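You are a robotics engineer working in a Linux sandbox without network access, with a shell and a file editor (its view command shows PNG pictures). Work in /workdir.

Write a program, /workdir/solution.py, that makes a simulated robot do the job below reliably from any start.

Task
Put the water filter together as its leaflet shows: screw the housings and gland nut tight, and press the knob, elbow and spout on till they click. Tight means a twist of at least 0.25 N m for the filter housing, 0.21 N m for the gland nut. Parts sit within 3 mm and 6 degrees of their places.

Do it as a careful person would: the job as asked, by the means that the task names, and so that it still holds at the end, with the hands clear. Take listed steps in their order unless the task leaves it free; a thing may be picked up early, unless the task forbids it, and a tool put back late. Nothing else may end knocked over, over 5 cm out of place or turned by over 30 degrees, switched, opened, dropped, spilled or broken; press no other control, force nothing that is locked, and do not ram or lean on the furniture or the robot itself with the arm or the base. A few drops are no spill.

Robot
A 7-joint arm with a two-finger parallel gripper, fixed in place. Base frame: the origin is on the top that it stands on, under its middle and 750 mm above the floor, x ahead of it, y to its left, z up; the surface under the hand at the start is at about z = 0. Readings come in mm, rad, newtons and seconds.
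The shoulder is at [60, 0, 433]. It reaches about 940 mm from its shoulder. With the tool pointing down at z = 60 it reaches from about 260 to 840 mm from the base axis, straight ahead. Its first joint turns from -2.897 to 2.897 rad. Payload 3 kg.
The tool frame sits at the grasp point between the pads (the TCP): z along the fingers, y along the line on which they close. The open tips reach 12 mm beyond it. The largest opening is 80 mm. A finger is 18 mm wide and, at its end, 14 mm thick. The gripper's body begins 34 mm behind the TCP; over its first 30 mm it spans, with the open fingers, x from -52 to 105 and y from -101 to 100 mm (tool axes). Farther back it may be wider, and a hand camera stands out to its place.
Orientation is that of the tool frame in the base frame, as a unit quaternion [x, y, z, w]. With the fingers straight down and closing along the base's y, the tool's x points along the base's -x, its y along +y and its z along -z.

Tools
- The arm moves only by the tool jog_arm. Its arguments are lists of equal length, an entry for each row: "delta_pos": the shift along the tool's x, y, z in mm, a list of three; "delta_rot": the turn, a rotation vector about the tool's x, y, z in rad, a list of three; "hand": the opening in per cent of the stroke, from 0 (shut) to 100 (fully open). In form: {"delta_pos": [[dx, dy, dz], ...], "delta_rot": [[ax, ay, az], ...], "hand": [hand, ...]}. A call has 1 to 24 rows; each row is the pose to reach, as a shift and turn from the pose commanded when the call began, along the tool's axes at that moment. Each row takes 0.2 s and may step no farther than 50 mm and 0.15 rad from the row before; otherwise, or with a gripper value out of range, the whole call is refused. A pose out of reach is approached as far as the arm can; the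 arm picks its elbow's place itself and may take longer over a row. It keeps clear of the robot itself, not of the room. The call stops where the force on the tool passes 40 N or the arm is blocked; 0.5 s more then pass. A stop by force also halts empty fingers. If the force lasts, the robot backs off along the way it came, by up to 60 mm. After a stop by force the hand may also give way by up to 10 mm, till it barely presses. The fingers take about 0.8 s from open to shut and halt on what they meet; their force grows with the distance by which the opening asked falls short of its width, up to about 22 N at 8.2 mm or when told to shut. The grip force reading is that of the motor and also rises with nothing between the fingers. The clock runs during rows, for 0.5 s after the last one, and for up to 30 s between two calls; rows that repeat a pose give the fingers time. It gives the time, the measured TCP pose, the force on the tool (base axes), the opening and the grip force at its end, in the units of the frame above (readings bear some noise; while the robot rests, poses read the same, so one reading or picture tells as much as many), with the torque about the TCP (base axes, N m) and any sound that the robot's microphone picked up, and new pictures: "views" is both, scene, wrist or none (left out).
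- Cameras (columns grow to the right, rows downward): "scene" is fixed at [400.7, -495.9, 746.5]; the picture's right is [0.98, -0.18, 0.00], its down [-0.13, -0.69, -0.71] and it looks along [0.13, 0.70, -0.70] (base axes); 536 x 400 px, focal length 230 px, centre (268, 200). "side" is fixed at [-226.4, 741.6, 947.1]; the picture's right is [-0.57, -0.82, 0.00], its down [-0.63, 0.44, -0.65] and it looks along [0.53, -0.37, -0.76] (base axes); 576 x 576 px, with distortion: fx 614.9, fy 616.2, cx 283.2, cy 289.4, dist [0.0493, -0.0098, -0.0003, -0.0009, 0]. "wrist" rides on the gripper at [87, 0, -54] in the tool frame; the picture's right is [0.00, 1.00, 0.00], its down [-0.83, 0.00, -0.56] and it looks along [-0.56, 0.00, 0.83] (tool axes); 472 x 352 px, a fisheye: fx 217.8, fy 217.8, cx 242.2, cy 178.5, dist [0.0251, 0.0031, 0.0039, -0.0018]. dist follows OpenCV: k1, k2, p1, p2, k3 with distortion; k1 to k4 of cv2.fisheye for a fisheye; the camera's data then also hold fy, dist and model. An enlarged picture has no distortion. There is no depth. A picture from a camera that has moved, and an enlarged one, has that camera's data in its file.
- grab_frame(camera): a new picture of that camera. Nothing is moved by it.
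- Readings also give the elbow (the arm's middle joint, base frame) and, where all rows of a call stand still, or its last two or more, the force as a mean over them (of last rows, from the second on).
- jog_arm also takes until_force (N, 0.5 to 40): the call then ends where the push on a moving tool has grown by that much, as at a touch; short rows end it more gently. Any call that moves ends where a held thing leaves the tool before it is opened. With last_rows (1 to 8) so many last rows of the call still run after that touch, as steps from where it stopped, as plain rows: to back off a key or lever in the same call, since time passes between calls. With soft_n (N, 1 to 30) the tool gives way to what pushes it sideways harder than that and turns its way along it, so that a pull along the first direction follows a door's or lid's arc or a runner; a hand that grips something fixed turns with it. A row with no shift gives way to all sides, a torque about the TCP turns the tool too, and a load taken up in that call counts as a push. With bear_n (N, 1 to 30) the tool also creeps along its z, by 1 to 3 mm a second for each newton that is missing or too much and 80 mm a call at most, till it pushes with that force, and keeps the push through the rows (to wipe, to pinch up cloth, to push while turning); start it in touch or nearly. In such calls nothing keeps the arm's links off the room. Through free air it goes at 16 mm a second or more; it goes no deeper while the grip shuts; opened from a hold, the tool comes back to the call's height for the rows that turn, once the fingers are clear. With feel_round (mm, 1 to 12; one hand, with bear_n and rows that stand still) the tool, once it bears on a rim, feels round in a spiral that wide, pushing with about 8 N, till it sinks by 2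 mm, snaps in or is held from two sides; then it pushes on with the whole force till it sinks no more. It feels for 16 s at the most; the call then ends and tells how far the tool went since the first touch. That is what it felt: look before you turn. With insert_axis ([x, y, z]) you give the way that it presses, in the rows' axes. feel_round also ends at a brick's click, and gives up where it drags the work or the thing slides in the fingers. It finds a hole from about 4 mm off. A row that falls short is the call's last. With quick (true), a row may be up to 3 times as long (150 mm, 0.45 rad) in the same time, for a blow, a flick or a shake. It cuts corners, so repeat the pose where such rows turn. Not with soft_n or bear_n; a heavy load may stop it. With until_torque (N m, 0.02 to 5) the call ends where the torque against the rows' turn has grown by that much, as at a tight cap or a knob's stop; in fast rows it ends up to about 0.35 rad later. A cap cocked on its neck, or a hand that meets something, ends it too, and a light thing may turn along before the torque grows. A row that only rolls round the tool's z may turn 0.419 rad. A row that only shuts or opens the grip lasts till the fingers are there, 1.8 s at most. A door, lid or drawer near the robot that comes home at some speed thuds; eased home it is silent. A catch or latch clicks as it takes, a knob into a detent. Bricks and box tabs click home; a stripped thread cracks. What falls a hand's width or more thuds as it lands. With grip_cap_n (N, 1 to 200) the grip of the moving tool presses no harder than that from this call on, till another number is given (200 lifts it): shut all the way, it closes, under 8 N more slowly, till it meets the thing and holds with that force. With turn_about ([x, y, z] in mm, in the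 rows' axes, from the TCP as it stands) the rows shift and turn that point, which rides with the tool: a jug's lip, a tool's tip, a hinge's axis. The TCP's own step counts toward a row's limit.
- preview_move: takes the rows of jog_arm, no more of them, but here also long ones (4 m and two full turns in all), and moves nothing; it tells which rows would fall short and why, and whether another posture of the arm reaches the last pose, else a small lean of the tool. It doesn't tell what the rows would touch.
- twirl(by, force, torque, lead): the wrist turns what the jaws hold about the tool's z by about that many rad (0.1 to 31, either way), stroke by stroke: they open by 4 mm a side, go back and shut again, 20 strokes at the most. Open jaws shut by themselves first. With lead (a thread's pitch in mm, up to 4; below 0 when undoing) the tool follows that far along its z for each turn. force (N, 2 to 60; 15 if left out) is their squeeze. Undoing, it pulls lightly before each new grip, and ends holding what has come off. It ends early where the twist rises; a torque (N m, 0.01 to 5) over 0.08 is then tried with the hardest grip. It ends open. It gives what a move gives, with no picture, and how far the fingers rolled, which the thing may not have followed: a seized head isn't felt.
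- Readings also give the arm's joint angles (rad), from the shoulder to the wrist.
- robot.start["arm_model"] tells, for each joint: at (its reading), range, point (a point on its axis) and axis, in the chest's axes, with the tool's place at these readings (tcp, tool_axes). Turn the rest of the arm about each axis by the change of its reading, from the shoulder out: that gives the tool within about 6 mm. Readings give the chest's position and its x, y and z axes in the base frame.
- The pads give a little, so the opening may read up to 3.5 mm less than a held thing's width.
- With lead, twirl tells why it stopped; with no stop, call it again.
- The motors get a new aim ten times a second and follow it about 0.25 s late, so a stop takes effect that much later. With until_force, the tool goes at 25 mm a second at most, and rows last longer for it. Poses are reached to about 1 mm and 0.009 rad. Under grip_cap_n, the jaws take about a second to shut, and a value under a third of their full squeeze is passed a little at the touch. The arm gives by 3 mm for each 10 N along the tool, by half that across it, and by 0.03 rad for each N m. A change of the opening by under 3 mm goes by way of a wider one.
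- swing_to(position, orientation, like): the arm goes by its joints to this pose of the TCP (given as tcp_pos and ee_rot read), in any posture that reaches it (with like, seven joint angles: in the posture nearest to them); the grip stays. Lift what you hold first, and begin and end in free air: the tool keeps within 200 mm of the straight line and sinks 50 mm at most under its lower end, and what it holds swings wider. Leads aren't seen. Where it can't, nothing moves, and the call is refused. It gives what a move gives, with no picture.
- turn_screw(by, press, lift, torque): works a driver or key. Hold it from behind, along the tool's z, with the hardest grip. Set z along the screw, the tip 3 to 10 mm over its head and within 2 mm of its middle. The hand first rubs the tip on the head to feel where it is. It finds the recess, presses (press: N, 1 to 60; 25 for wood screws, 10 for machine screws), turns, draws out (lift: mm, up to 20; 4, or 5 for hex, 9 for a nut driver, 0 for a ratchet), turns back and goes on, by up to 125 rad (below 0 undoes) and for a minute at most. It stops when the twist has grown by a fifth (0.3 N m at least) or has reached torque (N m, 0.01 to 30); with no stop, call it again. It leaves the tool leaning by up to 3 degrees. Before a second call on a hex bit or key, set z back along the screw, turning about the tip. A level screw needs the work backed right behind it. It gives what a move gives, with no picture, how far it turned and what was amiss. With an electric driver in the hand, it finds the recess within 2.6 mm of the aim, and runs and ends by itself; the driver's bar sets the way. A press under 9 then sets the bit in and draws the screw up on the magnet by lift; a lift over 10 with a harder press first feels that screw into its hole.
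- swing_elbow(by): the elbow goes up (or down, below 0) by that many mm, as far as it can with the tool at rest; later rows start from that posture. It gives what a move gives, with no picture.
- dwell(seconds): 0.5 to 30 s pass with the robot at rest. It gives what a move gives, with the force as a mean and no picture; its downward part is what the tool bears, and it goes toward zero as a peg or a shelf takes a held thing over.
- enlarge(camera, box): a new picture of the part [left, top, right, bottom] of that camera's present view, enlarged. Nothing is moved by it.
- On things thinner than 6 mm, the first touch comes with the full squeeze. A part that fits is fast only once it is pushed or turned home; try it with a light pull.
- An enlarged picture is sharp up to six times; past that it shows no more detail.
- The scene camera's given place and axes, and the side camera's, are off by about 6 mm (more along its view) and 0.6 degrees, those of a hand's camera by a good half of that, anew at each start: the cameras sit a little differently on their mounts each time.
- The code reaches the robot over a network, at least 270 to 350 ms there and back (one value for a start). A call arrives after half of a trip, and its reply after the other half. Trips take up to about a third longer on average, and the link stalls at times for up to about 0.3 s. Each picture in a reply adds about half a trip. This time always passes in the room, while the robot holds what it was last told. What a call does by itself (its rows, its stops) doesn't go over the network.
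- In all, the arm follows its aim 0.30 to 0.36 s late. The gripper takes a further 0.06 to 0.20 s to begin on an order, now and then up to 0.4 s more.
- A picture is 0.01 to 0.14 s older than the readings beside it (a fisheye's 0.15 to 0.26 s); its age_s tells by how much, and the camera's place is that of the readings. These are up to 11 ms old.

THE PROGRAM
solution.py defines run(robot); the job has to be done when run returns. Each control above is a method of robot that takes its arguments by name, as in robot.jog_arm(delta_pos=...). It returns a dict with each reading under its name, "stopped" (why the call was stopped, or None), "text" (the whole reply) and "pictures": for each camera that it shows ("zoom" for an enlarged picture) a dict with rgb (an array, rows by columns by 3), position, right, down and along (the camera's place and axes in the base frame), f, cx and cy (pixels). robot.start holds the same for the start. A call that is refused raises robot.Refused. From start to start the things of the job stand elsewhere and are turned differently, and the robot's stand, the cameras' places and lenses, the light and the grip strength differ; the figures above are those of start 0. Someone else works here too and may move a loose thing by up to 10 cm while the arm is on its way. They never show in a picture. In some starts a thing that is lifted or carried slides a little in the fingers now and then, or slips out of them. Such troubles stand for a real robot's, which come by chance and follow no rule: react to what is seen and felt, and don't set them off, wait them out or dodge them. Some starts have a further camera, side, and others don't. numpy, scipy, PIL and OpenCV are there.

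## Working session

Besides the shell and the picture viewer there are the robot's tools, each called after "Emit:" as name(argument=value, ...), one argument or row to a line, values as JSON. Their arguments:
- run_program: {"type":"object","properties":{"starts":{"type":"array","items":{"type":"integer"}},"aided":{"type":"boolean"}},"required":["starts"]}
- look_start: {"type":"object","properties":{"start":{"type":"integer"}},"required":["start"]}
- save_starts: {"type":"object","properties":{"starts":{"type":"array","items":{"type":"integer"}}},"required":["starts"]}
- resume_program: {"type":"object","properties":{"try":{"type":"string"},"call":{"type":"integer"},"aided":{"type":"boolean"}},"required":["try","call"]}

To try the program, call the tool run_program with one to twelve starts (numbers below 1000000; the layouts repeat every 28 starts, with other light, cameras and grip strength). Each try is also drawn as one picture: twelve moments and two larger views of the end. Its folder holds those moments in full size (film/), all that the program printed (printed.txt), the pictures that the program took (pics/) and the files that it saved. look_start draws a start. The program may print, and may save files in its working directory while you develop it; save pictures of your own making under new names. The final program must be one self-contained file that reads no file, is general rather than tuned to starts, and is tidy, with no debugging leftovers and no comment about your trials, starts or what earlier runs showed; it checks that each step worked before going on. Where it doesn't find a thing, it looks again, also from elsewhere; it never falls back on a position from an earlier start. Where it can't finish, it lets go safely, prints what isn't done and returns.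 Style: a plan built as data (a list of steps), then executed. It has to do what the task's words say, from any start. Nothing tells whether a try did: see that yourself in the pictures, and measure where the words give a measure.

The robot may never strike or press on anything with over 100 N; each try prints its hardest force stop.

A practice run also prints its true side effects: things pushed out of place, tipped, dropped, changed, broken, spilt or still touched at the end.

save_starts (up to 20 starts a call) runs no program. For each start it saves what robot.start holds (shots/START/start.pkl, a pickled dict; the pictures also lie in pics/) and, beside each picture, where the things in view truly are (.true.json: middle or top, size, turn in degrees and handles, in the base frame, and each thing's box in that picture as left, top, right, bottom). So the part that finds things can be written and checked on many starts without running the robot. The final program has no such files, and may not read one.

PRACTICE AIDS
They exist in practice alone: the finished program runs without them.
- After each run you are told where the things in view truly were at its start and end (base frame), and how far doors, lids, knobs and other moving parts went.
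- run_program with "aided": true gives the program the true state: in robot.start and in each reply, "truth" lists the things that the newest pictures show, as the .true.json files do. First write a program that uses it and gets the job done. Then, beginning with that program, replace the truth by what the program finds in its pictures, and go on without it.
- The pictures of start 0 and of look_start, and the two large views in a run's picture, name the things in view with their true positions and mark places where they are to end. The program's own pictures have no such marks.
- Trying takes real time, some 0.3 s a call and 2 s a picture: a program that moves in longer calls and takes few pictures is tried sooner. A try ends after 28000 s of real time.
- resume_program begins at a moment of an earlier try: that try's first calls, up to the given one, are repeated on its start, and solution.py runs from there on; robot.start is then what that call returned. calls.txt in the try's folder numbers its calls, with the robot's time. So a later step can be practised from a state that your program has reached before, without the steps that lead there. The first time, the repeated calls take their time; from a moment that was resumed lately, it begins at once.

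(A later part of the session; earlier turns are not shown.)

```bash
cd /workdir && cat src/80_fitter.py src/90_plan.py
```

```text
# ---------------------------------------------------------------- handling the parts

SLID, UNMOVED = (1e-3, 1e-3, 3, 1e-5, 1e-5, 1e-5), (0.1, 0.1, 0.1, 1e-5, 1e-5, 1e-5)
FEELS = ((0, 3), (0, 4), (4.5, 3), (-4.5, 3))      # searches for a hole: how far aside along the pads, and how wide
FULL_SQUEEZE = 200
NEW_GRIP, AWKWARD = 10.0, 20.0      # what it costs to set a part down on the way, and from which cost on that is weighed
LAST_RESORT = 80.0                  # what it costs to put it aside without knowing how it will come to lie


@dataclass
class Thread:
    """A screw joint, and the holds and stroke angles with which it can be turned."""
    length: float
    pitch: float
    tight: float          # N m
    squeeze: float        # N
    holds: list
    spans: tuple


class Fitter:
    """Takes parts up and puts them on. `grip` is the tool's pose in the frame of the part that it holds."""

    def __init__(self, robot, parts):
        self.arm, self.room = Arm(robot), Room(parts)
        self.scout = Scout(self.arm, self.room)
        self.held = self.grip = self.width = self.taken_at = None
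        self.shunned = []     # postures from which the present step has gone wrong

    def toll(self, joints):
        """What it costs to bring the empty hand to a posture."""
        return 0.4 * travel(joints, self.arm.joints) + 6 * sum(travel(joints, other) < 0.7 for other in self.shunned)

    def goal(self, part, seat):
        carrier = getattr(self.room, seat.on)
        return Goal(up(seat.let_go, carrier.pose @ seat.pose @ part.kind.spins), seat)

    def on_the_table(self, part, rests):
        """The part in any of the resting poses, at the clearest places on the board or where parts have stood."""
        room = self.room
        spots = [spot for spot in room.spots if np.linalg.norm(spot - room.base.middle) < 350]
        spots = np.array(spots + list(apply(room.board.pose, BOARD_SPOTS)))
        space = gaps(spots[:, None] + 20 * Z, np.zeros(1), room.in_sight(part, room.board), 130).min(-1)
        merit = space - np.abs(np.linalg.norm(spots - SHOULDER * (1, 1, 0), axis=-1) - 450) / 4
        spots = spots[unlike(spots / 60, -merit + 1000 * (space < part.kind.size), 3)]
        centred = shift(-apply(rests, part.kind.middle) * (1, 1, 0)) @ rests
        poses = (shift(spots)[:, None] @ centred).reshape(-1, 4, 4)
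        free = clearance(apply(poses, part.kind.balls[:, :3]), part.kind.balls[:, 3], room.in_sight(part)) > -1
        return Goal(poses[free], ON_THE_TABLE)

    def upright(self, part):
        """Where the part can be stood upright."""
        if part.kind in STANDS:
            return Goal(self.room.board.pose @ STANDS[part.kind].pose @ headings(24), STANDS[part.kind])
        return self.on_the_table(part, headings(12))

    def lying(self, part):
        rests = part.kind.rests[part.kind.rests[:, 2, 2] < 0.5]
        return self.on_the_table(part, rests @ turn(Z, part.kind.symmetric * math.pi / 2))

    def aside(self, part):
        """Anywhere in the open, the same way up as now."""
        return self.on_the_table(part, headings(12) @ part.kind.grounded(part.pose))

    def prepare(self, part, seat):
        """How to take the part up, and where to: its seat, or first a place where it can be gripped better."""
        goals, solids = [self.goal(part, seat)], self.room.obstacles(part)
        choices = [choose(part, goals[0], solids, self.toll, self.scout.rng)]

        def onward(rest):
            return np.min([onward_costs(part, rest.poses, goal, solids) for goal in goals], axis=0)

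        for stage in [self.upright] * (1 + (part.kind in STANDS)) + [self.lying] * int(part.pose[2, 2] < 0.7):
            if any(choice and choice.cost < AWKWARD + NEW_GRIP * len(goals) for choice in choices):
                break
            rest = stage(part)
            goals.append(replace(rest, extra=NEW_GRIP + onward(rest)))
            choices.append(choose(part, goals[-1], solids, self.toll, self.scout.rng))
        if not any(choice and choice.cost < LAST_RESORT + AWKWARD for choice in choices):
            rest = self.aside(part)
            rest = replace(rest, extra=LAST_RESORT + np.minimum(onward(rest), LAST_RESORT) / 4, holds=holds_as_it_lies(part, solids))
            choices.append(choose(part, rest, solids, self.toll, self.scout.rng))
        if not any(choices):
            part.score = 0.0
            raise Trouble(f"the hand cannot get at the {part.name}")
        return min(filter(None, choices), key=lambda choice: choice.cost)

    def take(self, part, seat):
        """Find the part, grip it and lift it; returns the choice that was made for it."""
        arm, scout = self.arm, self.scout
        for _ in range(6):
            scout.find(part)
            choice = self.prepare(part, seat)
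            part.pose, part.on, hold, pick = choice.pose, None, choice.hold, choice.carry.pick
            arm.fingers(hold.width + ROOM_TO_OPEN)
            scout.go(pick.joints[-1])
            arm.jog([arm.aim])
            views = [scout.look(part.middle, 100)]
            if not scout.blind_to(part, views[0]) and not scout.confirm(part, views):
                continue
            way = part.pose @ inverse(choice.pose) @ pick.poses
            if apart(way[0], pick.poses[0], 40) > 5:
                continue
            if arm.line(way[-1]) and self.reach(way[0]):
                views.append(scout.look(part.middle, 20 + part.kind.size))
                in_place = scout.blind_to(part, views[1]) or scout.confirm(part, views)
                if in_place and apart(part.pose @ hold.tool, way[0], 20) < 3 and self.close_on(part, hold):
                    if self.move(stride(arm.aim, way[1], 5), until_force=12) and self.move(stride(way[1], way[-1], 15)):
                        return choice
                    self.move(stride(arm.aim, way[0], 4), until_force=4)
            self.held, part.score = None, 0.0
            self.shunned.append(pick.joints[-1])
            arm.fingers(hold.width + ROOM_TO_OPEN)
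            arm.line(way[-1], 12)
        raise Trouble(f"the {part.name} could not be gripped")

    def reach(self, tool):
        """Bring the open fingers down round a part; it will do if their tips touch just short of the pose."""
        arm = self.arm
        return arm.line(tool, 5, until_force=5) or (apart(arm.pose, tool) < 3 and arm.line(up(0.6, arm.pose)))

    def close_on(self, part, hold):
        """Shut the fingers, which centre the part between them; tells whether they hold it."""
        self.arm.jog([self.arm.aim], [0], grip_cap_n=FULL_SQUEEZE)
        if not -4.5 < self.arm.gap - hold.width < 2:
            return False
        off = inverse(self.arm.pose) @ part.pose @ hold.tool
        self.grip = hold.tool @ inverse(shift(off[:3, 3] * (1, 0, 1)) @ turn(Y, rotvec(off)[1]))
        self.held, self.width, self.taken_at = part, hold.width, self.arm.pose
        return True

    def move(self, rows, **options):
        """Jog with a part in the fingers; tells whether all rows were run."""
        arm, part = self.arm, self.held
        done = arm.jog(rows, **options)
        part.pose = arm.pose @ inverse(self.grip)
        if "left the tool" in arm.stopped or arm.gap < self.width - 5:
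            part.pose, part.score, self.held = up(-part.pose[2, 3], part.pose), 0.0, None
            raise Trouble(f"the {part.name} slipped out of the fingers")
        return done

    def plan_carry(self, goal):
        """A carry from the present posture to the goal; None if there is none."""
        arm, solids = self.arm, self.room.obstacles(self.held)
        here, balls = Station(0, arm.pose[None], arm.joints[None], 0.0), loaded_hand(self.held.kind, self.grip, self.width)
        places = workable(goal.poses @ self.grip, goal.rise, solids, self.width, goal.extra)
        ends = np.reshape([place.joints[-1] for place in places], (-1, 7))
        tries = unlike(ends, [place.cost + self.toll(place.joints[-1]) for place in places], 10)
        return next(filter(None, (carrying([here], places[k], solids, balls, self.scout.rng) for k in tries)), None)

    def bring(self, goal, carry):
        """Bring the held part over one of the goal's poses, and return that pose.
        Where the arm cannot go on, it goes back the way that it came and tries another."""
        arm = self.arm
        for _ in range(3):
            carry = carry or self.plan_carry(goal)
            if not carry:
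                break
            rows = [arm.aim] + stride(arm.aim, carry.rows[0]) + list(carry.rows[1:])
            if self.move(rows[1:]):
                return goal.poses[carry.place.index]
            done = apart(np.array(rows), arm.pose).argmin()
            self.move(stride(arm.aim, rows[done]) + rows[:done][::-1])
            self.shunned += [carry.pick.joints[-1], carry.place.joints[-1]]
            carry = None
        raise Trouble(f"the {self.held.name} could not be carried to its place")

    def notice_slide(self, view):
        """See whether the held part has slid between the fingers, along any way that was down since it was taken up."""
        part, tool, others = self.held, self.arm.pose, self.room.in_sight(self.held)

        def merit(pose):
            return score(part.kind, pose, [view], others, ignore=tool[:3, 1])

        unmoved = max(merit(part.pose), merit(fit(part.kind, part.pose, [view], others, UNMOVED, 1.5)))
        once_up = (tool @ inverse(self.taken_at))[:3, 2]
        ways = unit(np.linspace(Z, once_up, 1 + round(between(Z, once_up) / 0.4)))
        slid = max((fit(part.kind, shift(-depth * way) @ part.pose, [view], others, SLID, 3, aligning(Z, way))
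                    for way in ways for depth in range(1, 22, 4)), key=merit)
        if merit(slid) > 1.33 * unmoved + 0.02 and apart(slid, part.pose) > 2:
            part.pose, self.grip = slid, inverse(slid) @ tool

    def sight(self, pose, seat):
        """From just above, see where the seat is and how the part sits in the fingers; returns the part's goal."""
        arm, part = self.arm, self.held
        hover = up(seat.entry + HOVER, pose @ self.grip)
        if not self.move(stride(arm.aim, hover, 12) + [hover], until_force=5):
            self.move([up(8, arm.aim)] * 2)
        view = self.scout.look(part.pose[:3, 3], 150)
        self.notice_slide(view)
        if seat.on:
            carrier = getattr(self.room, seat.on)
            pose = inverse(carrier.pose) @ pose
            self.room.locate(carrier, [view])
            pose = carrier.pose @ pose
        return pose

    def sink(self, tool, force):
        """Go straight down to a little under the height of a tool pose, or till a touch; returns the height left."""
        arm = self.arm
        self.move(stride(arm.aim, up(tool[2, 3] - 2 - arm.aim[2, 3], arm.aim), 2.5), until_force=force)
        return arm.pose[2, 3] - tool[2, 3]

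    def enter(self, tool, seat, radius):
        """Go down, and rub round with a light push on each rim that is met; tells whether the part has got in."""
        arm, height = self.arm, self.sink(tool, 4)
        while height > max(seat.rim - 2.5, 2.8) and not self.clicked():
            self.move([arm.aim] * 3, bear_n=2.5, feel_round=radius, insert_axis=(-arm.aim[2, :3]).round(3).tolist())
            height, before = arm.pose[2, 3] - tool[2, 3], height
            if height > before - 2:
                if "sank" not in arm.stopped:
                    return False
                break
        if height > 2.8 and not self.clicked():
            height = self.sink(tool, 8)
        return height < 2.8 or abs(height - seat.rim) > 2.5 or self.clicked()

    def lower(self, pose, seat):
        """Lower the held part to a pose; where it finds no way in, try again a little aside. Tells whether it is there."""
        arm, tool = self.arm, pose @ self.grip
        self.move(stride(arm.aim, up(seat.entry + 12, tool), 4))
        if not seat.on:
            self.sink(tool, 4)
            return True
        for aside, radius in FEELS:
            over = shift(aside * unit(np.cross(tool[:3, 1], Z))) @ up(arm.aim[2, 3] - tool[2, 3], tool)
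            if apart(over, arm.aim) > 0.5 and not self.move(stride(arm.aim, over, 3), until_force=7):
                break
            if self.enter(tool, seat, radius):
                return True
            self.move([up(5, arm.aim)] * 2)
        return False

    def click(self):
        """Press the held part down till it clicks; tells whether it has."""
        for force in (6, 10, 16, None):
            self.move([self.arm.aim])
            if self.clicked() or not force:
                return self.clicked()
            self.move(stride(self.arm.aim, up(-2 - force / 3, self.arm.aim), 1), until_force=force)

    def clicked(self):
        latch = [sound for sound in self.arm.sounds if any(word in sound for word in ("snap", "click", "pop"))]
        return bool(latch) and "pop" not in latch[-1].split()[-1]

    def let_go(self, rise):
        self.arm.fingers(self.width + ROOM_TO_OPEN)
        self.held = None
        self.arm.line(up(rise, self.arm.aim), 12, rest=1)

    def set_down(self, goal, carry=None, clicks=False):
        """Carry the held part to the goal, put it on and let go."""
        arm, part, seat = self.arm, self.held, goal.seat
        pose = self.bring(goal, carry)
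        for _ in range(2):
            pose = self.sight(pose, seat)
            arm.sounds.clear()
            if self.lower(pose, seat) and (not clicks or self.click()):
                self.let_go(goal.rise)
                part.pose, part.score, part.on = pose, LIKELY, getattr(self.room, seat.on, None)
                return
            self.move(stride(arm.aim, up(seat.entry + HOVER - part.pose[2, 3] + pose[2, 3], arm.aim), 4))
        raise Trouble(f"the {part.name} would not go on")

    def check(self, part, seat, height=0.0):
        """See that the part sits on its seat, or that much above it."""
        room, scout = self.room, self.scout
        part.on, view = None, scout.look(part.middle, 150)
        scout.locate(room.base, view)
        part.pose = place = up(height, room.base.pose @ seat.pose)

        def sits():
            ends = np.outer((0, 2), part.kind.middle)
            return np.linalg.norm(apply(part.pose, ends) - apply(place, ends), axis=-1).max() < 3

        if not (scout.confirm(part, [view]) and sits() or scout.inspect(part) and sits()):
            raise Trouble(f"the {part.name} does not sit as it should")
        part.pose, part.score, part.on = place, 1.0, room.base

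    def deliver(self, part, seat, clicks=False):
        """Bring a part to its seat, setting it down for a new grip on the way where that is needed."""
        for _ in range(6):
            choice = self.take(part, seat)
            self.set_down(choice.goal, choice.carry, clicks and choice.goal.seat is seat)
            if choice.goal.seat is seat:
                return
        raise Trouble(f"no grip on the {part.name} suits its seat")

    def put_on(self, part, seat):
        self.deliver(part, seat)
        self.check(part, seat)

    def press_on(self, part, seat):
        self.deliver(part, seat, clicks=True)
        self.scout.locate(self.room.base, self.scout.look(part.middle, 150))
        if not self.clicked():
            raise Trouble(f"the {part.name} came loose again")

    def screw_on(self, part, seat, thread):
        """Put a part on its thread unless it is there, and turn it tight."""
        if part.on is not self.room.base:
            self.deliver(part, seat)
            self.check(part, seat, thread.length)
        self.tighten(part, seat, thread)

    def tighten(self, part, seat, thread):
        """Turn a part clockwise, stroke by stroke, till it is tight."""
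        arm, base = self.arm, self.room.base
        strokes = choose_strokes(thread, base.pose @ seat.pose, self.room.obstacles(part), self.toll)
        if not strokes:
            raise Trouble(f"there is no room to turn the {part.name}")
        hold, station, span = strokes
        begin, opening, twists = inverse(base.pose) @ station.poses[6], hold.width + 9, []
        height = part.pose[2, 3] - seat.pose[2, 3]
        arm.fingers(opening)
        self.scout.go(station.joints[-1])
        self.shunned.append(station.joints[-1])
        if not self.reach(up(height, base.pose @ begin)):
            raise Trouble(f"the fingers met something beside the {part.name}")
        while not is_tight(twists, thread):
            if height < -1.5 * thread.pitch:
                raise Trouble(f"the {part.name} does not get tight")
            tool = up(max(height, 0), base.pose @ begin)
            rows = [arm.aim] + stride(arm.aim, tool) + [tool] * 3
            arm.jog(rows, [opening] * (len(rows) - 1) + [0], grip_cap_n=thread.squeeze)
            if abs(arm.gap - hold.width) > 5:
                raise Trouble(f"the fingers have lost the {part.name}")
            self.give_way()
            turned = self.stroke(up(max(height, 0), base.pose @ begin), (base.pose @ seat.pose)[:3, 3], span, thread, twists)
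            height -= turned * thread.pitch / math.tau
            self.give_way()
            part.pose = up(max(height, 0), base.pose @ seat.pose)
        if height > 1.2 * thread.pitch:
            raise Trouble(f"the {part.name} sticks on its thread")
        part.pose = base.pose @ seat.pose
        arm.fingers(opening)
        arm.line(up(LIFT, arm.aim), 12, rest=1)
        self.scout.locate(base, self.scout.look(part.middle, 150))

    def give_way(self):
        """The base is loose: where a gripped part on it pushes the hand aside, it stands a little that way."""
        push, base = self.arm.force * (1, 1, 0), self.room.base
        self.room.move(base, shift(unit(push) * np.clip((np.linalg.norm(push) - 2) / 8, 0, 0.8)) @ base.pose)

    def stroke(self, begin, axis, span, thread, twists):
        """Turn on from a pose; where the twist rises, in small steps with a reading after each. Returns the angle."""
        arm, angle, wary = self.arm, 0.0, 2 * (max(twists[-2:], default=0) > 0.15)
        while angle < span - 0.02 and not is_tight(twists, thread):
            end = min(angle + 0.05, span) if wary else span
            angles = np.linspace(angle, end, math.ceil((end - angle) / 0.075) + 1)[1:]
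            rows = up(-0.6 - angles * thread.pitch / math.tau, about(axis, turn(Z, -angles)) @ begin)
            if wary:
                arm.jog([rows[-1]] * 2)
            done = wary or arm.jog(rows, until_torque=thread.tight + 0.1)
            if not done and "torque" not in arm.stopped:
                return angle + 0.1
            angle = end if done else max(-rotvec(arm.aim @ inverse(begin))[2], angle)
            twists.append(arm.moment[2])
            wary = 3 if not done or twists[-1] > 0.15 else max(wary - 1, 0)
        return angle


def is_tight(twists, thread):
    """Whether the twist is far over the mark, or has been over it time and again while the fingers slip."""
    shares = np.array(twists[-12:]) / thread.tight
    return (shares[-1:] > 2.4).any() or (shares[-2:] > 1.8).sum() == 2 or (shares > 1.2).sum() >= 6


# ---------------------------------------------------------------- the plan

@dataclass
class Step:
    text: str
    action: object
    part: str
    kind: Kind
    seat: Seat
    options: dict = field(default_factory=dict)


def on_base(at, foot, rims, let_go=None, facing=0.0):
    """A seat on the base, from the heights of the part's foot: at the end, on the rims on its way, and when it is let go."""
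    let_go = let_go or foot
    return Seat("base", shift(*at, foot) @ turn(Z, facing * DEG), let_go - foot, max(rims) - let_go, min(rims) - let_go)


HOUSING_THREAD = Thread(9.5, 3.0, 0.25, 16, holds(54.6, 104, (0,)), (3.0, 1.6, 0.8))
NUT_THREAD = Thread(4.4, 1.45, 0.21, 32, holds(30.6, 12, (0, 12, 20, 28, 36)), (1.0, 0.7, 0.45, 0.25))
CARTRIDGES = [("white", "pale"), ("black", "black"), ("orange", "orange")]      # from the inlet end

PLAN = (
    [Step("lay it over its boss", Fitter.put_on, f"seal ring {k + 1}", RING, on_base(at, 32, (64, 48.5), 36))
     for k, at in enumerate(BOSSES)]
    + [Step("stand it on its pin", Fitter.put_on, f"{name} cartridge", cartridge(colour), on_base(at, 48.5, (64,)))
       for (name, colour), at in zip(CARTRIDGES, BOSSES)]
    + [Step("screw it tight", Fitter.screw_on, f"filter housing {k + 1}", HOUSING, on_base(at, 35.8, (133.5, 48.5), 45.3),
            {"thread": HOUSING_THREAD}) for k, at in enumerate(BOSSES)]
    + [Step("stand it in the valve", Fitter.put_on, "valve spindle", SPINDLE, on_base(VALVE, 32, (50.5,))),
       Step("screw it tight", Fitter.screw_on, "gland nut", NUT, on_base(VALVE, 39, (76, 50.5), 43.4), {"thread": NUT_THREAD}),
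       Step("press it on", Fitter.press_on, "valve knob", KNOB, on_base(VALVE, 64, (76,))),
       Step("press it in", Fitter.press_on, "inlet elbow", ELBOW, on_base(INLET, 32, (48,), facing=180)),
       Step("press it in", Fitter.press_on, "swivel spout", SPOUT, on_base(OUTLET, 32, (50.5,), facing=-90))])
TRIES = 4


def free_the_hand(fitter):
    """Set down what is held, and lift the hand clear."""
    arm = fitter.arm
    for rest in (fitter.upright, fitter.aside):
        with suppress(Trouble):
            if fitter.held:
                fitter.set_down(rest(fitter.held))
    if fitter.held:
        fitter.held.score = 0.0
        arm.line(up(-fitter.held.pose[2, 3], arm.aim), 2.5, until_force=4)
        fitter.let_go(LIFT)
    if arm.gap < STROKE - 2:
        arm.fingers(arm.gap + ROOM_TO_OPEN)
    arm.line(up(max(190 - arm.aim[2, 3], 0), arm.aim), 12)


def carry_out(fitter, step, part):
    """Do a step; after a trouble, look at the base and the board anew and try again."""
    fitter.shunned.clear()
    for tried in range(1, TRIES + 1):
        try:
            for carrier in (fitter.room.base, fitter.room.board) if tried > 1 else ():
                fitter.scout.track_down(carrier)
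            return step.action(fitter, part, step.seat, **step.options)
        except (Trouble, fitter.arm.robot.Refused) as trouble:
            print(f"{step.part}: {trouble}")
            free_the_hand(fitter)
    raise Trouble(f"the {step.part} has been tried {TRIES} times")


def run(robot):
    parts = [Thing(step.part, step.kind) for step in PLAN]
    fitter, done = Fitter(robot, parts), 0
    try:
        fitter.scout.take_stock()
        for step, part in zip(PLAN, parts):
            carry_out(fitter, step, part)
            done += 1
        free_the_hand(fitter)
    except (Trouble, robot.Refused) as trouble:
        print(f"Stopped: {trouble}")
    for step in PLAN[done:]:
        print(f"Not done: {step.part}, {step.text}")
```

```bash
cd /workdir && cat src/70_grips.py src/50_planner.py src/40_arm.py
```

```text
# ---------------------------------------------------------------- choosing grips

ROOM_TO_OPEN = 13.0       # by how much the fingers open wider than the part
LIFT, HOVER = 75.0, 19.0


@dataclass
class Seat:
    """Where a part goes on the base or the board."""
    on: str
    pose: np.ndarray
    let_go: float = 0.0   # how far above that the fingers leave it
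    entry: float = 0.0    # how far above that again it may first touch,
    rim: float = 0.0      # and meets the last rim that it has to pass


STANDS = {ELBOW: Seat("board", shift(*ELBOW_HOLDER, 10), 0, 16, 16), SPOUT: Seat("board", shift(*SPOUT_HOLDER, 10), 0, 34, 34)}
ON_THE_TABLE = Seat("", np.eye(4))


@dataclass
class Goal:
    """The poses that would do for a part in the hand, what each costs later on, and the seat that they are for."""
    poses: np.ndarray
    seat: Seat
    extra: np.ndarray = 0.0
    holds: list = None    # where the part's usual holds are not to be used

    @property
    def rise(self):
        return max(self.seat.entry + HOVER, 60)


@dataclass
class Choice:
    cost: float
    hold: Hold
    pose: np.ndarray      # the part's pose, spun about its axis to suit the hold
    carry: Carry
    goal: Goal


def up(height, pose):
    return shift(np.multiply.outer(height, Z)) @ pose


def ways_out(tools, rise, slant=0.0):
    """For tool poses (n, 4, 4): paths upward, square to the line on which the fingers close, or back along the fingers."""
    closing = tools[:, :3, 1]
    direction = unit((1 - slant) * (Z - closing[:, 2:] * closing) - slant * tools[:, :3, 2])
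    return shift(direction[:, None] * np.linspace(0, rise, 4)[:, None]) @ tools[:, None]


def workable(tools, rise, solids, width, extra=0.0, slant=0.0):
    """The stations for those tool poses that point down and close nearly level."""
    slope = np.abs(tools[:, 2, 1])
    extra = extra + np.where((slope < 0.6) & (tools[:, 2, 2] < -0.35), 15 * slope, np.inf)
    return stations(ways_out(tools, rise, slant), solids, width + ROOM_TO_OPEN, extra)


def holds_as_it_lies(part, solids):
    """The best holds from above across any piece of the part that lies fairly level."""
    found, pieces = [], part.solids()
    leans = (turn(Y, np.arange(-24, 25, 12) * DEG)[:, None] @ DOWN @ headings(2)).reshape(-1, 4, 4)
    for piece in (piece for piece in pieces if abs(piece.pose[2, 2]) < 0.85):
        (radius, _, half), others = piece.half, [other for other in pieces if other is not piece]
        places = shift([(x, 0, z) for x in np.arange(-half - 6, half + 7, 2 + half / 15) for z in np.arange(-4, 16, 1.5)])
        tools = (shift(piece.pose[:3, 3]) @ turn(Z, heading(piece.pose[:3, 2])) @ places[:, None] @ leans).reshape(-1, 4, 4)
        axis = apply(inverse(tools), apply(piece.pose, on_axis(*np.arange(-half, half))))
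        covered = ((np.abs(axis[..., 0]) < 8) & (np.abs(axis[..., 2] - 2.5) < 7.5)).sum(-1)
        tools, covered = tools[covered > 2], covered[covered > 2]
        fingers = np.concatenate([hand_balls(2 * radius + gap)[len(HAND_BALLS):] for gap in (2, ROOM_TO_OPEN)])
        costs = 30 / covered + np.linalg.norm(tools[:, :3, 3] - part.middle, axis=-1) / 5 + 20 * (1 + tools[:, 2, 2])
        totals = costs + hand_cost(tools, solids, 2 * radius + ROOM_TO_OPEN)
        totals[clearance(apply(tools, fingers[:, :3]), fingers[:, 3], others) < 0] = np.inf
        found += [Hold(inverse(part.pose) @ tools[k], 2 * radius, costs[k]) for k in unlike(tools[:, :3, :3].reshape(-1, 9) * 4, totals, 6)]
    return sorted(found, key=lambda hold: hold.cost)


def loaded_hand(kind, grip, width):
    """Spheres that fill the hand and the part that it holds, in the tool frame."""
    return np.concatenate([hand_balls(width), np.column_stack([apply(inverse(grip), kind.balls[:, :3]), kind.balls[:, 3]])])


def choose(part, goal, solids, toll, rng):
    """The best way to take the part up and carry it to the goal; None if there is none.
    `toll` gives what it costs to get the empty hand to postures."""
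    def tolled(picks):
        return sorted((replace(pick, cost=pick.cost + toll(pick.joints[-1])) for pick in picks), key=lambda pick: pick.cost)

    def options(hold):
        picks = workable(poses @ hold.tool, LIFT, solids, hold.width)
        if not picks and (part.kind not in STANDS or part.pose[2, 2] < 0.7):
            picks = workable(poses @ hold.tool, LIFT, solids, hold.width, 2.0, slant=1.0)
        places = picks and workable(goal.poses @ hold.tool, goal.rise, solids, hold.width, goal.extra)
        pairs = [(pick, place) for pick in tolled(picks)[:80] for place in places[:80]]
        ends = np.reshape([[pick.joints[-1], place.joints[-1]] for pick, place in pairs], (-1, 14))
        costs = hold.cost + travel(ends[:, :7], ends[:, 7:]) + [pick.cost + place.cost for pick, place in pairs]
        return [(costs[k] + 1.5 * rank, hold, *pairs[k]) for rank, k in enumerate(unlike(ends, costs, 8))]

    poses = part.pose @ (part.kind.spins if goal.holds is None else headings(1))
    untried, queue, best = list(part.kind.holds if goal.holds is None else goal.holds), [], None
    for _ in range(30):
        while untried and untried[0].cost + 7 < min([np.inf if best is None else best.cost] + [option[0] for option in queue]):
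            queue = sorted(queue + options(untried.pop(0)), key=lambda option: option[0])
        if not queue or (best and best.cost < queue[0][0] + 2):
            break
        _, hold, pick, place = queue.pop(0)
        family = tolled(stations(pick.poses[None], solids, hold.width + ROOM_TO_OPEN))
        family = [pick] + [replace(other, index=pick.index) for other in family[::len(family) // 24 + 1]]
        carry = carrying(family, place, solids, loaded_hand(part.kind, hold.tool, hold.width), rng)
        if carry and (not best or hold.cost + carry.cost < best.cost):
            best = Choice(hold.cost + carry.cost, hold, poses[pick.index], carry, goal)
    return best


def onward_costs(part, rests, goal, solids):
    """For each pose at which the part could be set down: what it costs to take it from there to the goal."""
    costs = np.full(len(rests), np.inf)
    for hold in part.kind.holds:
        if costs.min() < hold.cost + 6:
            break
        places = workable(goal.poses @ hold.tool, goal.rise, solids, hold.width, goal.extra)
        for station in places and workable(rests @ hold.tool, LIFT, solids, hold.width):
            costs[station.index] = min(costs[station.index], hold.cost + station.cost + places[0].cost)
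    return costs


def choose_strokes(thread, pose, solids, toll):
    """The hold, the station and the angle of the strokes that turn a part best; None if there are none."""
    best = (np.inf, None)
    for span in thread.spans:
        for hold in thread.holds:
            if best[0] > hold.cost + 9 / span + 2:
                tools = pose @ headings(72)[:, None] @ turn(Z, np.linspace(0, span, 7)) @ hold.tool
                paths = np.concatenate([tools, ways_out(tools[:, -1], LIFT)[:, 1:]], 1)
                for station in stations(paths, solids, hold.width + 9, most=40):
                    cost = hold.cost + 9 / span + station.cost + toll(station.joints[-1])
                    best = min(best, (cost, (hold, station, span)), key=lambda pair: pair[0])
    return best[1]


# ---------------------------------------------------------------- planning postures and ways

LOW_CLUTTER = box((-2000, 2000), (-2000, 2000), (-500, 70))      # where unknown things may stand


@dataclass
class Station:
    """A short path of the tool, from where it works out to free air, with joints for each pose."""
    index: int
    poses: np.ndarray
    joints: np.ndarray
    cost: float


def posture_cost(q, solids, balls):
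    """How cramped each posture is; infinite where it may not be taken."""
    cost = np.full(len(q), np.inf)
    valid = joint_room(q) > 0.03
    if valid.any():
        q = q[valid]
        room, own = arm_gaps(q, solids, balls)
        room = room.min(-1)
        tight = (6 * np.exp(-(room - 12) / 12) + 6 * np.exp(-(own - 7) / 10) + 4 * np.exp(-joint_room(q) / 0.12)
                 + 6 * np.exp(-joint_room(q) / 0.04) + 3 * np.exp(-(q[:, 3] - 0.6) / 0.2) + q[:, 2] ** 2 * (0.8 + 2 * np.exp(-np.abs(q[:, 1]) / 0.15)))
        cost[valid] = np.where((room > 12) & (own > 7), tight, np.inf)
    return cost


def hand_cost(poses, solids, gap):
    """How cramped the hand is at each pose; infinite where it would touch."""
    balls, body = hand_balls(gap), len(HAND_BALLS)
    centres, solids = apply(poses, balls[:, :3]), solids + STAND[:2]
    back = gaps(centres[:, :body], balls[:body, 3], solids)
    tips = gaps(centres[:, body:], balls[body:, 3], solids)
    cost = (8 * np.exp(-(back - 3) / 5) + 3 * np.exp(-tips / 3)).sum(-1)
    return np.where((back.min(-1) > 3) & (tips.min(-1) > 0.3), cost, np.inf)


def stations(paths, solids, gap, extra=0.0, most=160):
    """The best ways for the arm to run any of the paths (n, k, 4, 4), cheapest first."""
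    cost = np.zeros(len(paths)) + extra
    for poses in (paths[:, :1], paths):
        free = np.flatnonzero(np.isfinite(cost))
        if len(free):
            cost[free] += hand_cost(poses[free].reshape(-1, 4, 4), solids, gap).reshape(len(free), -1).max(-1) / 2
    free = np.flatnonzero(np.isfinite(cost))
    if not len(free):
        return []
    balls = hand_balls(gap)[::3]
    q, index = postures(paths[free, 0], int(np.clip(900 // len(free), 24, 120)))
    index = free[index]
    track, worst = q[:, None], posture_cost(q, solids, balls)
    for k in range(1, paths.shape[1] + 1):
        total = worst + cost[index]
        keep = np.argsort(total)[:min(np.isfinite(total).sum(), 4 * most if k < paths.shape[1] else most)]
        track, worst, index = track[keep], worst[keep], index[keep]
        if k < paths.shape[1] and len(keep):
            track = np.concatenate([track, follow(track[:, -1], paths[index, k])[:, None]], 1)
            worst = np.maximum(worst, posture_cost(track[:, -1], solids, balls))
    return [Station(i, paths[i], joints, c + cost[i]) for i, joints, c in zip(index, track, worst)]


def travel(a, b):
    """A measure of the way between postures."""
    return np.linalg.norm(a - b, axis=-1)


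def route(start, goal, solids, balls, rng):
    """Postures to pass through from start to goal, along straight lines of the joints; None if there are none."""
    def slack(q):
        hand = gaps(apply(link_frames(q)[:, 7], balls[:, :3]), balls[:, 3], solids + STAND[:2] + [LOW_CLUTTER])
        return np.column_stack([hand, *arm_gaps(q, solids, balls)])

    ends = np.array([start, goal])
    given = slack(ends) - 1.5
    wanted = np.append(np.full(given.shape[1] - 1, 28), 16)

    def clear(q):
        grown = given + 30 * travel(q[:, None], ends)[..., None]
        return (slack(q) > np.minimum(grown.min(1), wanted)).all(-1)

    def joined(a, b):
        q = np.linspace(a, b, int(travel(a, b) / 0.03) + 9)[1:]
        return clear(q[4::8]).all() and clear(q).all()

    if joined(start, goal):
        return [goal]
    for spread in (0.35, 0.7, 1.2):
        share = np.clip(rng.uniform(-0.3, 1.3, (700, 1)), 0, 1)
        q = start + share * (goal - start) + rng.normal(0, spread, (700, 7)) * rng.uniform(0.2, 1, (700, 1))
        q = np.clip(q, LOW + 0.1, HIGH - 0.1)
        nodes = np.concatenate([ends, q[clear(q)][:160]])
        toll = 0.3 + np.maximum(link_frames(nodes)[:, 7, 2, 3] - 250, 0) / 250
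        rest = 1.6 * travel(nodes, goal)
        queue, parent, tests = [(0.0, 0.0, 0, 0)], {}, 0
        while queue and tests < 500:
            _, spent, node, before = heapq.heappop(queue)
            tests += node not in parent
            if node in parent or (node and not joined(nodes[before], nodes[node])):
                continue
            parent[node] = before
            if node == 1:
                way = [1]
                while parent[way[0]]:
                    way.insert(0, parent[way[0]])
                return list(nodes[way])
            for other, cost in enumerate(spent + travel(nodes, nodes[node]) + toll):
                heapq.heappush(queue, (cost + rest[other], cost, other, node))
    return None


def legs(start, goal):
    """Split a line of the joints into legs along which the tool keeps near its chord."""
    tool = link_frames(np.linspace(start, goal, 9))[:, 7, :3, 3]
    bow = np.linalg.norm(tool - np.linspace(tool[0], tool[-1], 9), axis=-1).max()
    if bow < 110 and tool[:, 2].min() > min(tool[0, 2], tool[-1, 2]) - 30:
        return [goal]
    middle = (start + goal) / 2
    return legs(start, middle) + legs(middle, goal)


def rows_along(start, way):
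    """Tool poses, close enough to be rows, along the joint lines from start through the way."""
    q = np.concatenate([np.linspace(a, b, 40) for a, b in zip([start, *way], way)])
    poses = link_frames(q)[:, 7]
    steps = np.maximum(apart(poses[:-1], poses[1:], 250) / 30, np.abs(np.diff(q, axis=0)).max(-1) / 0.13)
    done = np.concatenate([[0], np.cumsum(steps)])
    marks = np.linspace(0, done[-1], int(done[-1]) + 2)[1:]
    return link_frames(np.stack([np.interp(marks, done, column) for column in q.T], -1))[:, 7]


@dataclass
class Carry:
    """Rows that take a held part from over one station to over another."""
    cost: float
    pick: Station
    rows: np.ndarray
    place: Station


def carrying(picks, place, solids, balls, rng):
    """The best carry to a place from any of the picks, which differ only in the arm's posture; None if there is none.
    A jogged arm chooses its own elbow, so each posture is followed along the rows."""
    way = route(picks[0].joints[-1], place.joints[-1], solids, balls, rng)
    if way is None:
        return None
    rows, q = rows_along(picks[0].joints[-1], way), np.array([pick.joints[-1] for pick in picks])
    track = np.array([q := follow(q, pose) for pose in [*rows, *place.poses[::-1]]])
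    cramp = posture_cost(track.reshape(-1, 7), solids, balls[::3]).reshape(len(track), -1)
    costs = (place.cost - posture_cost(place.joints, solids, balls[::3]).max() + cramp[len(rows):].max(0)
             + 0.5 * cramp[:len(rows)].max(0) + 0.05 * len(rows) + [pick.cost for pick in picks])
    return Carry(costs.min(), picks[costs.argmin()], rows, place) if np.isfinite(costs.min()) else None


def unlike(postures, costs, count):
    """The indices of the cheapest few postures that differ well from one another."""
    chosen, costs = [], np.array(costs, float)
    while len(chosen) < count and np.isfinite(costs).any():
        chosen.append(costs.argmin())
        costs[travel(postures, postures[chosen[-1]]) < 0.9] = np.inf
    return chosen


# ---------------------------------------------------------------- driving the arm

class Arm:
    """The robot's controls in terms of poses. `pose` is the measured one, `aim` the commanded one."""

    def __init__(self, robot):
        self.robot, self.opening, self.sounds = robot, STROKE, []
        self.read(robot.start)

    def listen(self, reply):
        self.sounds += [line for line in reply.get("text", "").splitlines() if line.startswith("heard")]

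    def read(self, reply):
        self.listen(reply)
        self.pose = shift(reply["tcp_pos"])
        self.pose[:3, :3] = Rotation.from_quat(reply["ee_rot"]).as_matrix()
        self.aim = self.pose
        self.joints = np.array(reply["joint angles"], float)
        self.force, self.moment = np.array(reply["wrist_force"], float), np.array(reply["moment"], float)
        self.gap, self.stopped, self.text = reply["finger_gap"], reply.get("stopped") or "", reply.get("text", "")

    def jog(self, poses, openings=None, **options):
        """Pass through the poses, a row for each; tells whether all of them were run."""
        openings = np.minimum(openings or [self.opening] * len(poses), STROKE)
        for first in range(0, len(poses), 24):
            origin, hands = self.aim, openings[first:first + 24]
            rows = inverse(origin) @ np.array(poses[first:first + 24])
            shifts, turns = rows[:, :3, 3].round(1), rotvec(rows).round(3)
            batch = origin @ shift(shifts) @ turn(turns)
            self.read(self.robot.jog_arm(delta_pos=shifts.tolist(), delta_rot=turns.tolist(),
                                         hand=(100 * hands / STROKE).tolist(), **options))
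            self.opening = float(hands[-1])
            if self.stopped or "out of reach" in self.text:
                if "row's line" in self.text:
                    way = np.concatenate([blend(a, b, np.linspace(0, 1, 60)) for a, b in zip([origin, *batch], batch)])
                    self.aim = way[np.argmin(apart(way, self.pose))]
                return False
            if "bear_n" not in options:
                self.aim = batch[-1]
        return True

    def line(self, target, pace=25.0, rest=0, **options):
        """Go straight to a pose at `pace` mm a row, and rest there for some rows."""
        return self.jog(stride(self.aim, target, pace) + [target] * rest, **options)

    def fingers(self, opening):
        self.jog([self.aim], [opening])

    def swing(self, joints):
        """Go to a posture along a straight line of the joints; tells whether it got there."""
        tool = link_frames(joints)[7]
        try:
            self.read(self.robot.swing_to(position=tool[:3, 3].tolist(), like=joints.tolist(),
                                          orientation=Rotation.from_matrix(tool[:3, :3]).as_quat().tolist()))
        except self.robot.Refused:
            return self.jog(stride(self.aim, self.pose) + list(rows_along(self.joints, [joints])))
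        if not self.stopped:
            self.aim = tool
        return not self.stopped


def stride(start, goal, pace=25.0):
    """Rows on the straight way between two poses."""
    step = inverse(start) @ goal
    count = math.ceil(max(np.linalg.norm(step[:3, 3]) / pace, np.linalg.norm(rotvec(step)) / 0.12, 1))
    return list(blend(start, goal, np.arange(1, count + 1) / count))
```

```bash
cd /workdir && cat src/60_scout.py src/47_room.py; cat lg.sh calls.sh
```

```text
# ---------------------------------------------------------------- getting about and looking

LOOKOUTS = [(-0.55, 0, elbow, 0, wrist, -math.pi) for elbow, wrist in ((2.585, 0.68), (2.55, 0.62), (2.62, 0.75))]
BEARINGS = (-134 * DEG, 100 * DEG)
CLUTTER = box((-2000, 2000), (-2000, 2000), (0, 140))      # where things not yet found may stand
MOUNT_SLACK = (4, 4, 8, 0.008, 0.008, 0.008)
DEMANDS = (0.68, 0.68, 0.66, 0.58, 0.4)      # the score that a small part needs from close by, round by round of a search
SMALL = 26.0


class Scout:
    """Moves the empty hand about and keeps the room's model true to the pictures."""

    def __init__(self, arm, room):
        self.arm, self.room = arm, room
        self.lens = Lens(CAMERA.copy(), np.ones(3, np.float32))
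        self.fisheye = arm.robot.start["pictures"]["wrist"]
        self.rng = np.random.default_rng(0)

    def shoot(self, offset, half):
        """An enlarged picture of a square of the hand camera's view, `offset` pixels off its axis."""
        size = np.array(self.fisheye["rgb"].shape[1::-1])
        u, v = np.clip(np.add(offset, (self.fisheye["cx"], self.fisheye["cy"])), half, size - half)
        reply = self.arm.robot.enlarge(camera="wrist", box=[round(a) for a in (u - half, v - half, u + half, v + half)])
        self.arm.listen(reply)
        return View(reply["pictures"]["zoom"], self.lens, self.arm.gap)

    def look(self, point, radius):
        """An enlarged picture of what is within `radius` of a point."""
        local, f = apply(inverse(self.arm.pose @ self.lens.mount), point), self.fisheye["f"]
        half = np.clip(f * math.atan2(radius, np.linalg.norm(local)), 40, 100)
        return self.shoot(f * between(local, Z) * unit(local[:2]), int(half))

    def swing(self, way):
        for joints in way:
            for leg in legs(self.arm.joints, joints):
                if not self.arm.swing(leg):
                    raise Trouble("the arm was stopped on its way")

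    def go(self, joints, extra=()):
        """Take the empty hand to a posture, round the things in the room."""
        way = route(self.arm.joints, joints, self.room.obstacles() + list(extra), hand_balls(self.arm.opening), self.rng)
        if way is None:
            raise Trouble("there is no clear way for the arm")
        self.swing(way)

    def visit(self, point, distance, spins=np.arange(8) * 45, earlier=()):
        """Aim the camera at a point from above, from another side than in earlier views,
        with the hand over anything that may stand around."""
        tilts = turn(headings(8)[:, :3, 0], np.array([[14], [32]]) * DEG).reshape(-1, 1, 4, 4)
        eyes = (shift(point) @ tilts @ turn(Z, np.array(spins) * DEG) @ shift(0, 0, distance) @ DOWN).reshape(-1, 4, 4)
        around = [solid for solid in self.room.in_sight() if solid.distance(point) > 12]
        extra = 12.0 * hidden(eyes[:, :3, 3], point, around, -8.0)
        for view in earlier:
            extra += 12 * np.exp(-(np.linalg.norm(unit(eyes[:, :3, 3] - point) - unit(view.eye - point), axis=-1) / 0.5) ** 2)
        found = stations((eyes @ inverse(CAMERA))[:, None], self.room.obstacles() + [CLUTTER], self.arm.opening, extra)
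        if found:
            self.go(min(found, key=lambda station: station.cost + travel(station.joints[0], self.arm.joints)).joints[0], [CLUTTER])
            self.arm.jog([self.arm.aim])
        return bool(found)

    def survey(self, number):
        """Pictures of everything in reach, taken on a sweep of the first joint."""
        bearings = np.linspace(*BEARINGS, 10 + number % 2)[::1 if self.arm.joints[0] < np.mean(BEARINGS) else -1]
        postures = [np.array([bearing, *LOOKOUTS[number % 3]]) for bearing in bearings]
        raised = np.array([np.clip(self.arm.joints[0], *BEARINGS), *postures[0][1:]])
        if self.room.base.pose is None:
            self.arm.line(shift(0, 0, max(460 - self.arm.pose[2, 3], 0)) @ self.arm.pose, 45)
            self.swing([raised])
        else:
            self.go(raised, [CLUTTER])
        views = []
        for joints in postures:
            self.swing([joints])
            views += [self.shoot((0, -78), 100), self.shoot((0, 8), 84)]
        return views

    def calibrate(self, views):
        """Learn the camera's white and its true place on the hand from the base, seen from several sides."""
        room, base = self.room, self.room.base
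        self.lens.white = room.white(views)
        for view in views:
            view.develop()
        room.search_leaflet(views)
        close, start = [], heading(self.arm.pose[:3, 1]) / DEG
        for spin_by, along, distance in ((0, -110, 250), (90, 110, 330), (180, -110, 330), (270, 110, 250)):
            point = apply(base.pose, (along, 0, BASE_TOP))
            if self.visit(point, distance, start + spin_by + np.array([-25, 0, 25])):
                close.append(self.look(point, 115))
        for reach, some in ((12, close), (6, close), (4, close + views)):
            base.pose = fit(BASE, base.pose, some or views, STAND, reach=reach, mount_slack=MOUNT_SLACK)
        base.score = score(BASE, base.pose, close or views, STAND)

    def take_stock(self):
        """Find the base, then the board and the parts."""
        room = self.room
        for number in range(3):
            views = self.survey(number)
            if room.base.score < SURE and room.search(room.base, views):
                self.calibrate(views)
            if room.base.score < SURE:
                room.base.pose, room.walls, self.lens.mount = None, [], CAMERA.copy()
                continue
            if all([room.search(thing, views) for thing in [room.board] + room.parts if thing.pose is None]):
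                break
        for thing in (room.base, room.board):
            if thing.pose is None:
                raise Trouble(f"the {thing.name} is nowhere to be seen")
        room.board.kind = BOARD
        for part in room.parts:
            part.score = min(part.score, LIKELY if part.kind.size < SMALL or part.kind is SPOUT else 1.0)
        room.spots = [part.middle * (1, 1, 0) for part in room.parts if part.pose is not None and abs(part.pose[2, 3]) < 3]

    def confirm(self, thing, views):
        """Set a thing's place right from close pictures; tells whether the last of them shows it there.
        A second picture is taken in the hand's shadow, where colours count for little."""
        others = self.room.in_sight(thing)
        pose = fit(thing.kind, thing.pose, views, others, IN_PLACE)
        thing.score = score(thing.kind, pose, views[-1:], others, shade=0.5 if views[1:] else 0.05)
        if thing.score > LIKELY:
            thing.pose, thing.score = pose, 1.0
        return thing.score > LIKELY

    def blind_to(self, thing, view):
        """Whether too little of the thing is in view to judge by."""
        outline = thing.kind.outline
        return view.visible(outline, thing.pose, self.room.in_sight(thing)).sum() < 0.3 * view.samples(outline, thing.pose)[2].sum()

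    def views_of(self, place, radius):
        """Pictures from two sides of what is within `radius` of a place."""
        views = []
        for _ in range(2):
            if self.visit(place, 250 + 0.55 * radius, earlier=views):
                views.append(self.look(place, radius))
        return views

    def inspect(self, part):
        """Search for a part close to its last place; tells whether it is there."""
        room, place, radius = self.room, part.middle, 35 + part.kind.size
        views = self.views_of(place, radius)
        if min(solid.distance(place) for solid in room.board.solids()) < radius / 2:
            room.locate(room.board, views)
        return room.search(part, views, near(place, radius))

    def find(self, part):
        """Make sure of a part whose place is in doubt: look where it was, then around there, then everywhere.
        What does not look right from close by is passed over, unless nothing better turns up."""
        if part.score > SURE:
            return
        last, decoys, seen = None if part.pose is None else part.middle, [], [(0.0, None)]

        def examine():
            decoys.append(part.middle)
            seen.append((min(part.score, LIKELY), part.pose))
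            self.inspect(part)
            seen.append((part.score, part.pose))
            seen.sort(key=lambda pair: -pair[0])

        for number in range(0 if last is not None else 2, len(DEMANDS)):
            demand = min(DEMANDS[number], 1.0 if part.kind.size < SMALL else SURE)
            if number == 0:
                examine()
            else:
                views, within = (self.views_of(last, 200), near(last, 200)) if number == 1 else (self.survey(number), None)
                for _ in range(3):
                    if seen[0][0] <= demand and self.room.search(part, views, within, decoys):
                        examine()
            if seen[0][0] > demand:
                part.pose, part.score = seen[0][1], 1.0
                return
        part.pose, part.score = None, 0.0
        raise Trouble(f"the {part.name} is nowhere to be seen")

    def track_down(self, carrier):
        """Find the base or the board anew, though it may have been moved."""
        self.room.locate(carrier, self.views_of(carrier.middle, 220), widely=True)

    def locate(self, carrier, view):
        """Set right the pose of the base or the board from a picture, and go in search of it if it is not there."""
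        self.room.locate(carrier, [view])
        if carrier.score < LOST:
            self.track_down(carrier)


def near(place, radius):
    return lambda point: np.linalg.norm((point - place)[:2]) < 1.15 * radius


# ---------------------------------------------------------------- what is where

REACH = 900.0
LOST, LIKELY, SURE = 0.15, 0.42, 0.55
TILTS = [np.eye(4), *shift(0, 0, 4) @ turn(headings(6)[:, :3, 0], 25 * DEG)]


class Room:
    """The things of the job, each with the pose at which it was last seen."""

    def __init__(self, parts):
        self.base, self.board, self.leaflet = Thing("filter base", BASE), Thing("board", FULL_BOARD), Thing("leaflet", LEAFLET)
        self.parts = parts
        self.things = [self.base, self.board, self.leaflet] + parts
        self.walls = []
        self.spots = []       # places on the table at which parts have stood

    def move(self, thing, pose):
        for part in self.parts:
            if part.on is thing:
                part.pose = pose @ inverse(thing.pose) @ part.pose
        thing.pose = pose

    def solids(self, *without):
        return [solid for thing in self.things if thing not in without for solid in thing.solids()]

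    def in_sight(self, *without):
        """The solids that can hide something."""
        return STAND + self.solids(*without)

    def obstacles(self, *without):
        return [TABLE] + self.walls + self.solids(*without)

    def floors(self, thing):
        """The solids that the thing may rest on."""
        return [TABLE] + (self.base.solids() + self.board.solids() if thing in self.parts else [])

    def in_reach(self, point):
        return np.linalg.norm((point - SHOULDER)[:2]) < REACH and all(wall.distance(point) > 20 for wall in self.walls)

    def settle(self, thing, pose, views):
        """The best fit near a pose, as (score, pose); a part that is seen from two sides may also prove to be tilted."""
        kind, others = thing.kind, self.in_sight(thing)
        level = fit(kind, pose, views, others)
        fits, middle = [(score(kind, level, views, others), level)], apply(level, kind.middle)
        if thing in self.parts and sum(view.shows(middle) for view in views) > 1:
            for tilt in TILTS if len(views) == 2 and 0.25 < fits[0][0] < 0.75 else TILTS[:1]:
                tilted = fit(kind, shift(middle) @ tilt @ shift(-middle) @ level, views, others, ANY_WAY)
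                tilted = fit(kind, tilted, views, others, ANY_WAY, 3)
                if -3 < clearance(apply(tilted[None], kind.balls[:, :3]), kind.balls[:, 3], self.floors(thing))[0] < 4:
                    fits.append((score(kind, tilted, views, others) - 0.04, tilted))
        return max(fits, key=lambda pair: pair[0])

    def locate(self, carrier, views, widely=False):
        """Set right the pose of the base or the board, going by it and by all that is on it."""
        riders = [part for part in self.parts if part.on is carrier]
        kind = carrier.kind.loaded([(part.kind, inverse(carrier.pose) @ part.pose) for part in riders])
        others, starts = self.in_sight(carrier, *riders), [carrier.pose]

        def homed(pose):
            for _ in range(4):
                pose, before = fit(kind, pose, views, others, NEARBY), pose
                if apart(pose, before) < 2:
                    break
            return pose

        if widely:
            places = shift([(x, y, 0) for x in range(-100, 101, 10) for y in range(-100, 101, 10)])
            poses = (carrier.pose @ places[:, None] @ turn(Z, np.arange(-25, 26, 5) * DEG)).reshape(-1, 4, 4)
            scores = np.concatenate([rough_scores(kind, some, views) for some in np.array_split(poses, 100)])
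            starts += [fit(kind, pose, views, others, reach=10) for pose in poses[np.argsort(-scores)[:5]]]
        fits = [fit(kind, homed(pose), views, others, NEARBY, 2.5) for pose in starts]
        scores = [score(kind, pose, views, others) - 0.08 * (k > 0) for k, pose in enumerate(fits)]
        carrier.score = max(scores)
        self.move(carrier, fits[np.argmax(scores)])

    def free(self, thing, pose, decoys):
        """Whether the place is not another part's, the leaflet's or a decoy's."""
        middle = apply(pose, thing.kind.middle)
        rivals = [solid for other in self.parts if other is not thing for solid in other.solids()]
        return thing not in self.parts or (all(solid.distance(middle) > 0 for solid in rivals)
                                           and all(solid.distance(middle) > 8 for solid in self.leaflet.solids())
                                           and all(np.linalg.norm(middle - place) > 25 for place in decoys))

    def search(self, thing, views, within=None, decoys=()):
        """Put the thing at its most likely place in the pictures; tells whether there is one."""
        def best(poses):
            poses = [pose for pose in poses if self.free(thing, pose, decoys)][:8]
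            poses += [pose @ end_for_end for pose in poses if thing.kind.symmetric and pose[2, 2] < 0.5]
            fits = [self.settle(thing, pose, views) for pose in poses]
            return max((pair for pair in fits if pair[0] > LIKELY and self.free(thing, pair[1], decoys)),
                       key=lambda pair: pair[0], default=None)

        end_for_end = about(thing.kind.middle, turn(X, math.pi))
        holders = [] if self.board.pose is None else [self.board.pose @ pose for pose in HOLDERS.get(thing.kind, [])]
        found = best(holders) or best([thing.pose] * (thing.pose is not None) + guesses(
            thing.kind, views, self.in_sight(thing), self.floors(thing), within or self.in_reach))
        thing.score = found[0] if found else 0.0
        if found:
            self.move(thing, found[1])
        return bool(found)

    def search_leaflet(self, views):
        places = shift([(u, v, 0) for u in range(-240, 241, 15) for v in range(200, 370, 12)])
        poses = (self.base.pose @ places[:, None] @ turn(Z, np.arange(-16, 17, 4) * DEG)).reshape(-1, 4, 4)
        views = [view for view in views if view.shows(apply(self.base.pose, (0, 220, 60)), -60)] or views
        scores = np.concatenate([rough_scores(LEAFLET, some, views) for some in np.array_split(poses, 24)])
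        self.leaflet.pose = fit(LEAFLET, fit(LEAFLET, poses[scores.argmax()], views, STAND, reach=14), views, STAND)
        self.walls = [WALL.moved(self.base.pose)]

    def white(self, views):
        """The colour of the base's top."""
        points = apply(self.base.pose, [(u, v, BASE_TOP) for u in range(-170, 171, 20) for v in (-42, 42)])
        tones = [view.read(points[None])[0, view.shows(points) & ~hidden(points, view.eye, STAND + view.hand)] for view in views]
        _, red, blue = np.median(np.concatenate(tones), axis=0)
        return views[0].lens.white * np.exp(np.float32((red, 0, blue)) * 1.05)
#!/bin/bash
# lg.sh RUN START [from-regex] [to-regex] ; A=1 shows the calls too
f=$(ls -d /workdir/runs/*$1_start$2)/out.txt
sed -n "/${3:-.}/,/${4:-ZZZZ}/p" $f | if [ -z "$A" ]; then grep -v '^  '; else cat; fi | sed 's/filter //;s/seal //;s/cartridge/cart/;s/valve //;s/swivel //;s/inlet //;s/gland //;s/, /,/g;s/until_//;s/r=0,0,0 //;s/-0,/0,/g' | cut -c1-${W:-190}
#!/bin/bash
# calls.sh RUN START FROM TO : log lines between two call numbers (Q=1 keeps joints)
f=$(ls -d /workdir/runs/*$1_start$2)/out.txt
awk -v a=$3 -v b=$4 '/^  #/{n=substr($1,2)+0} n>=a&&n<=b' $f | sed 's/filter //;s/seal //;s/cartridge/cart/;s/valve //;s/swivel //;s/inlet //;s/gland //;s/, /,/g;s/until_//;s/-0,/0,/g;s/r=0,0,-\?0 //;s/jog_a //' | if [ -z "$Q" ]; then sed 's/ q [-0-9.,]*//'; else cat; fi | cut -c1-${W:-200}
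```

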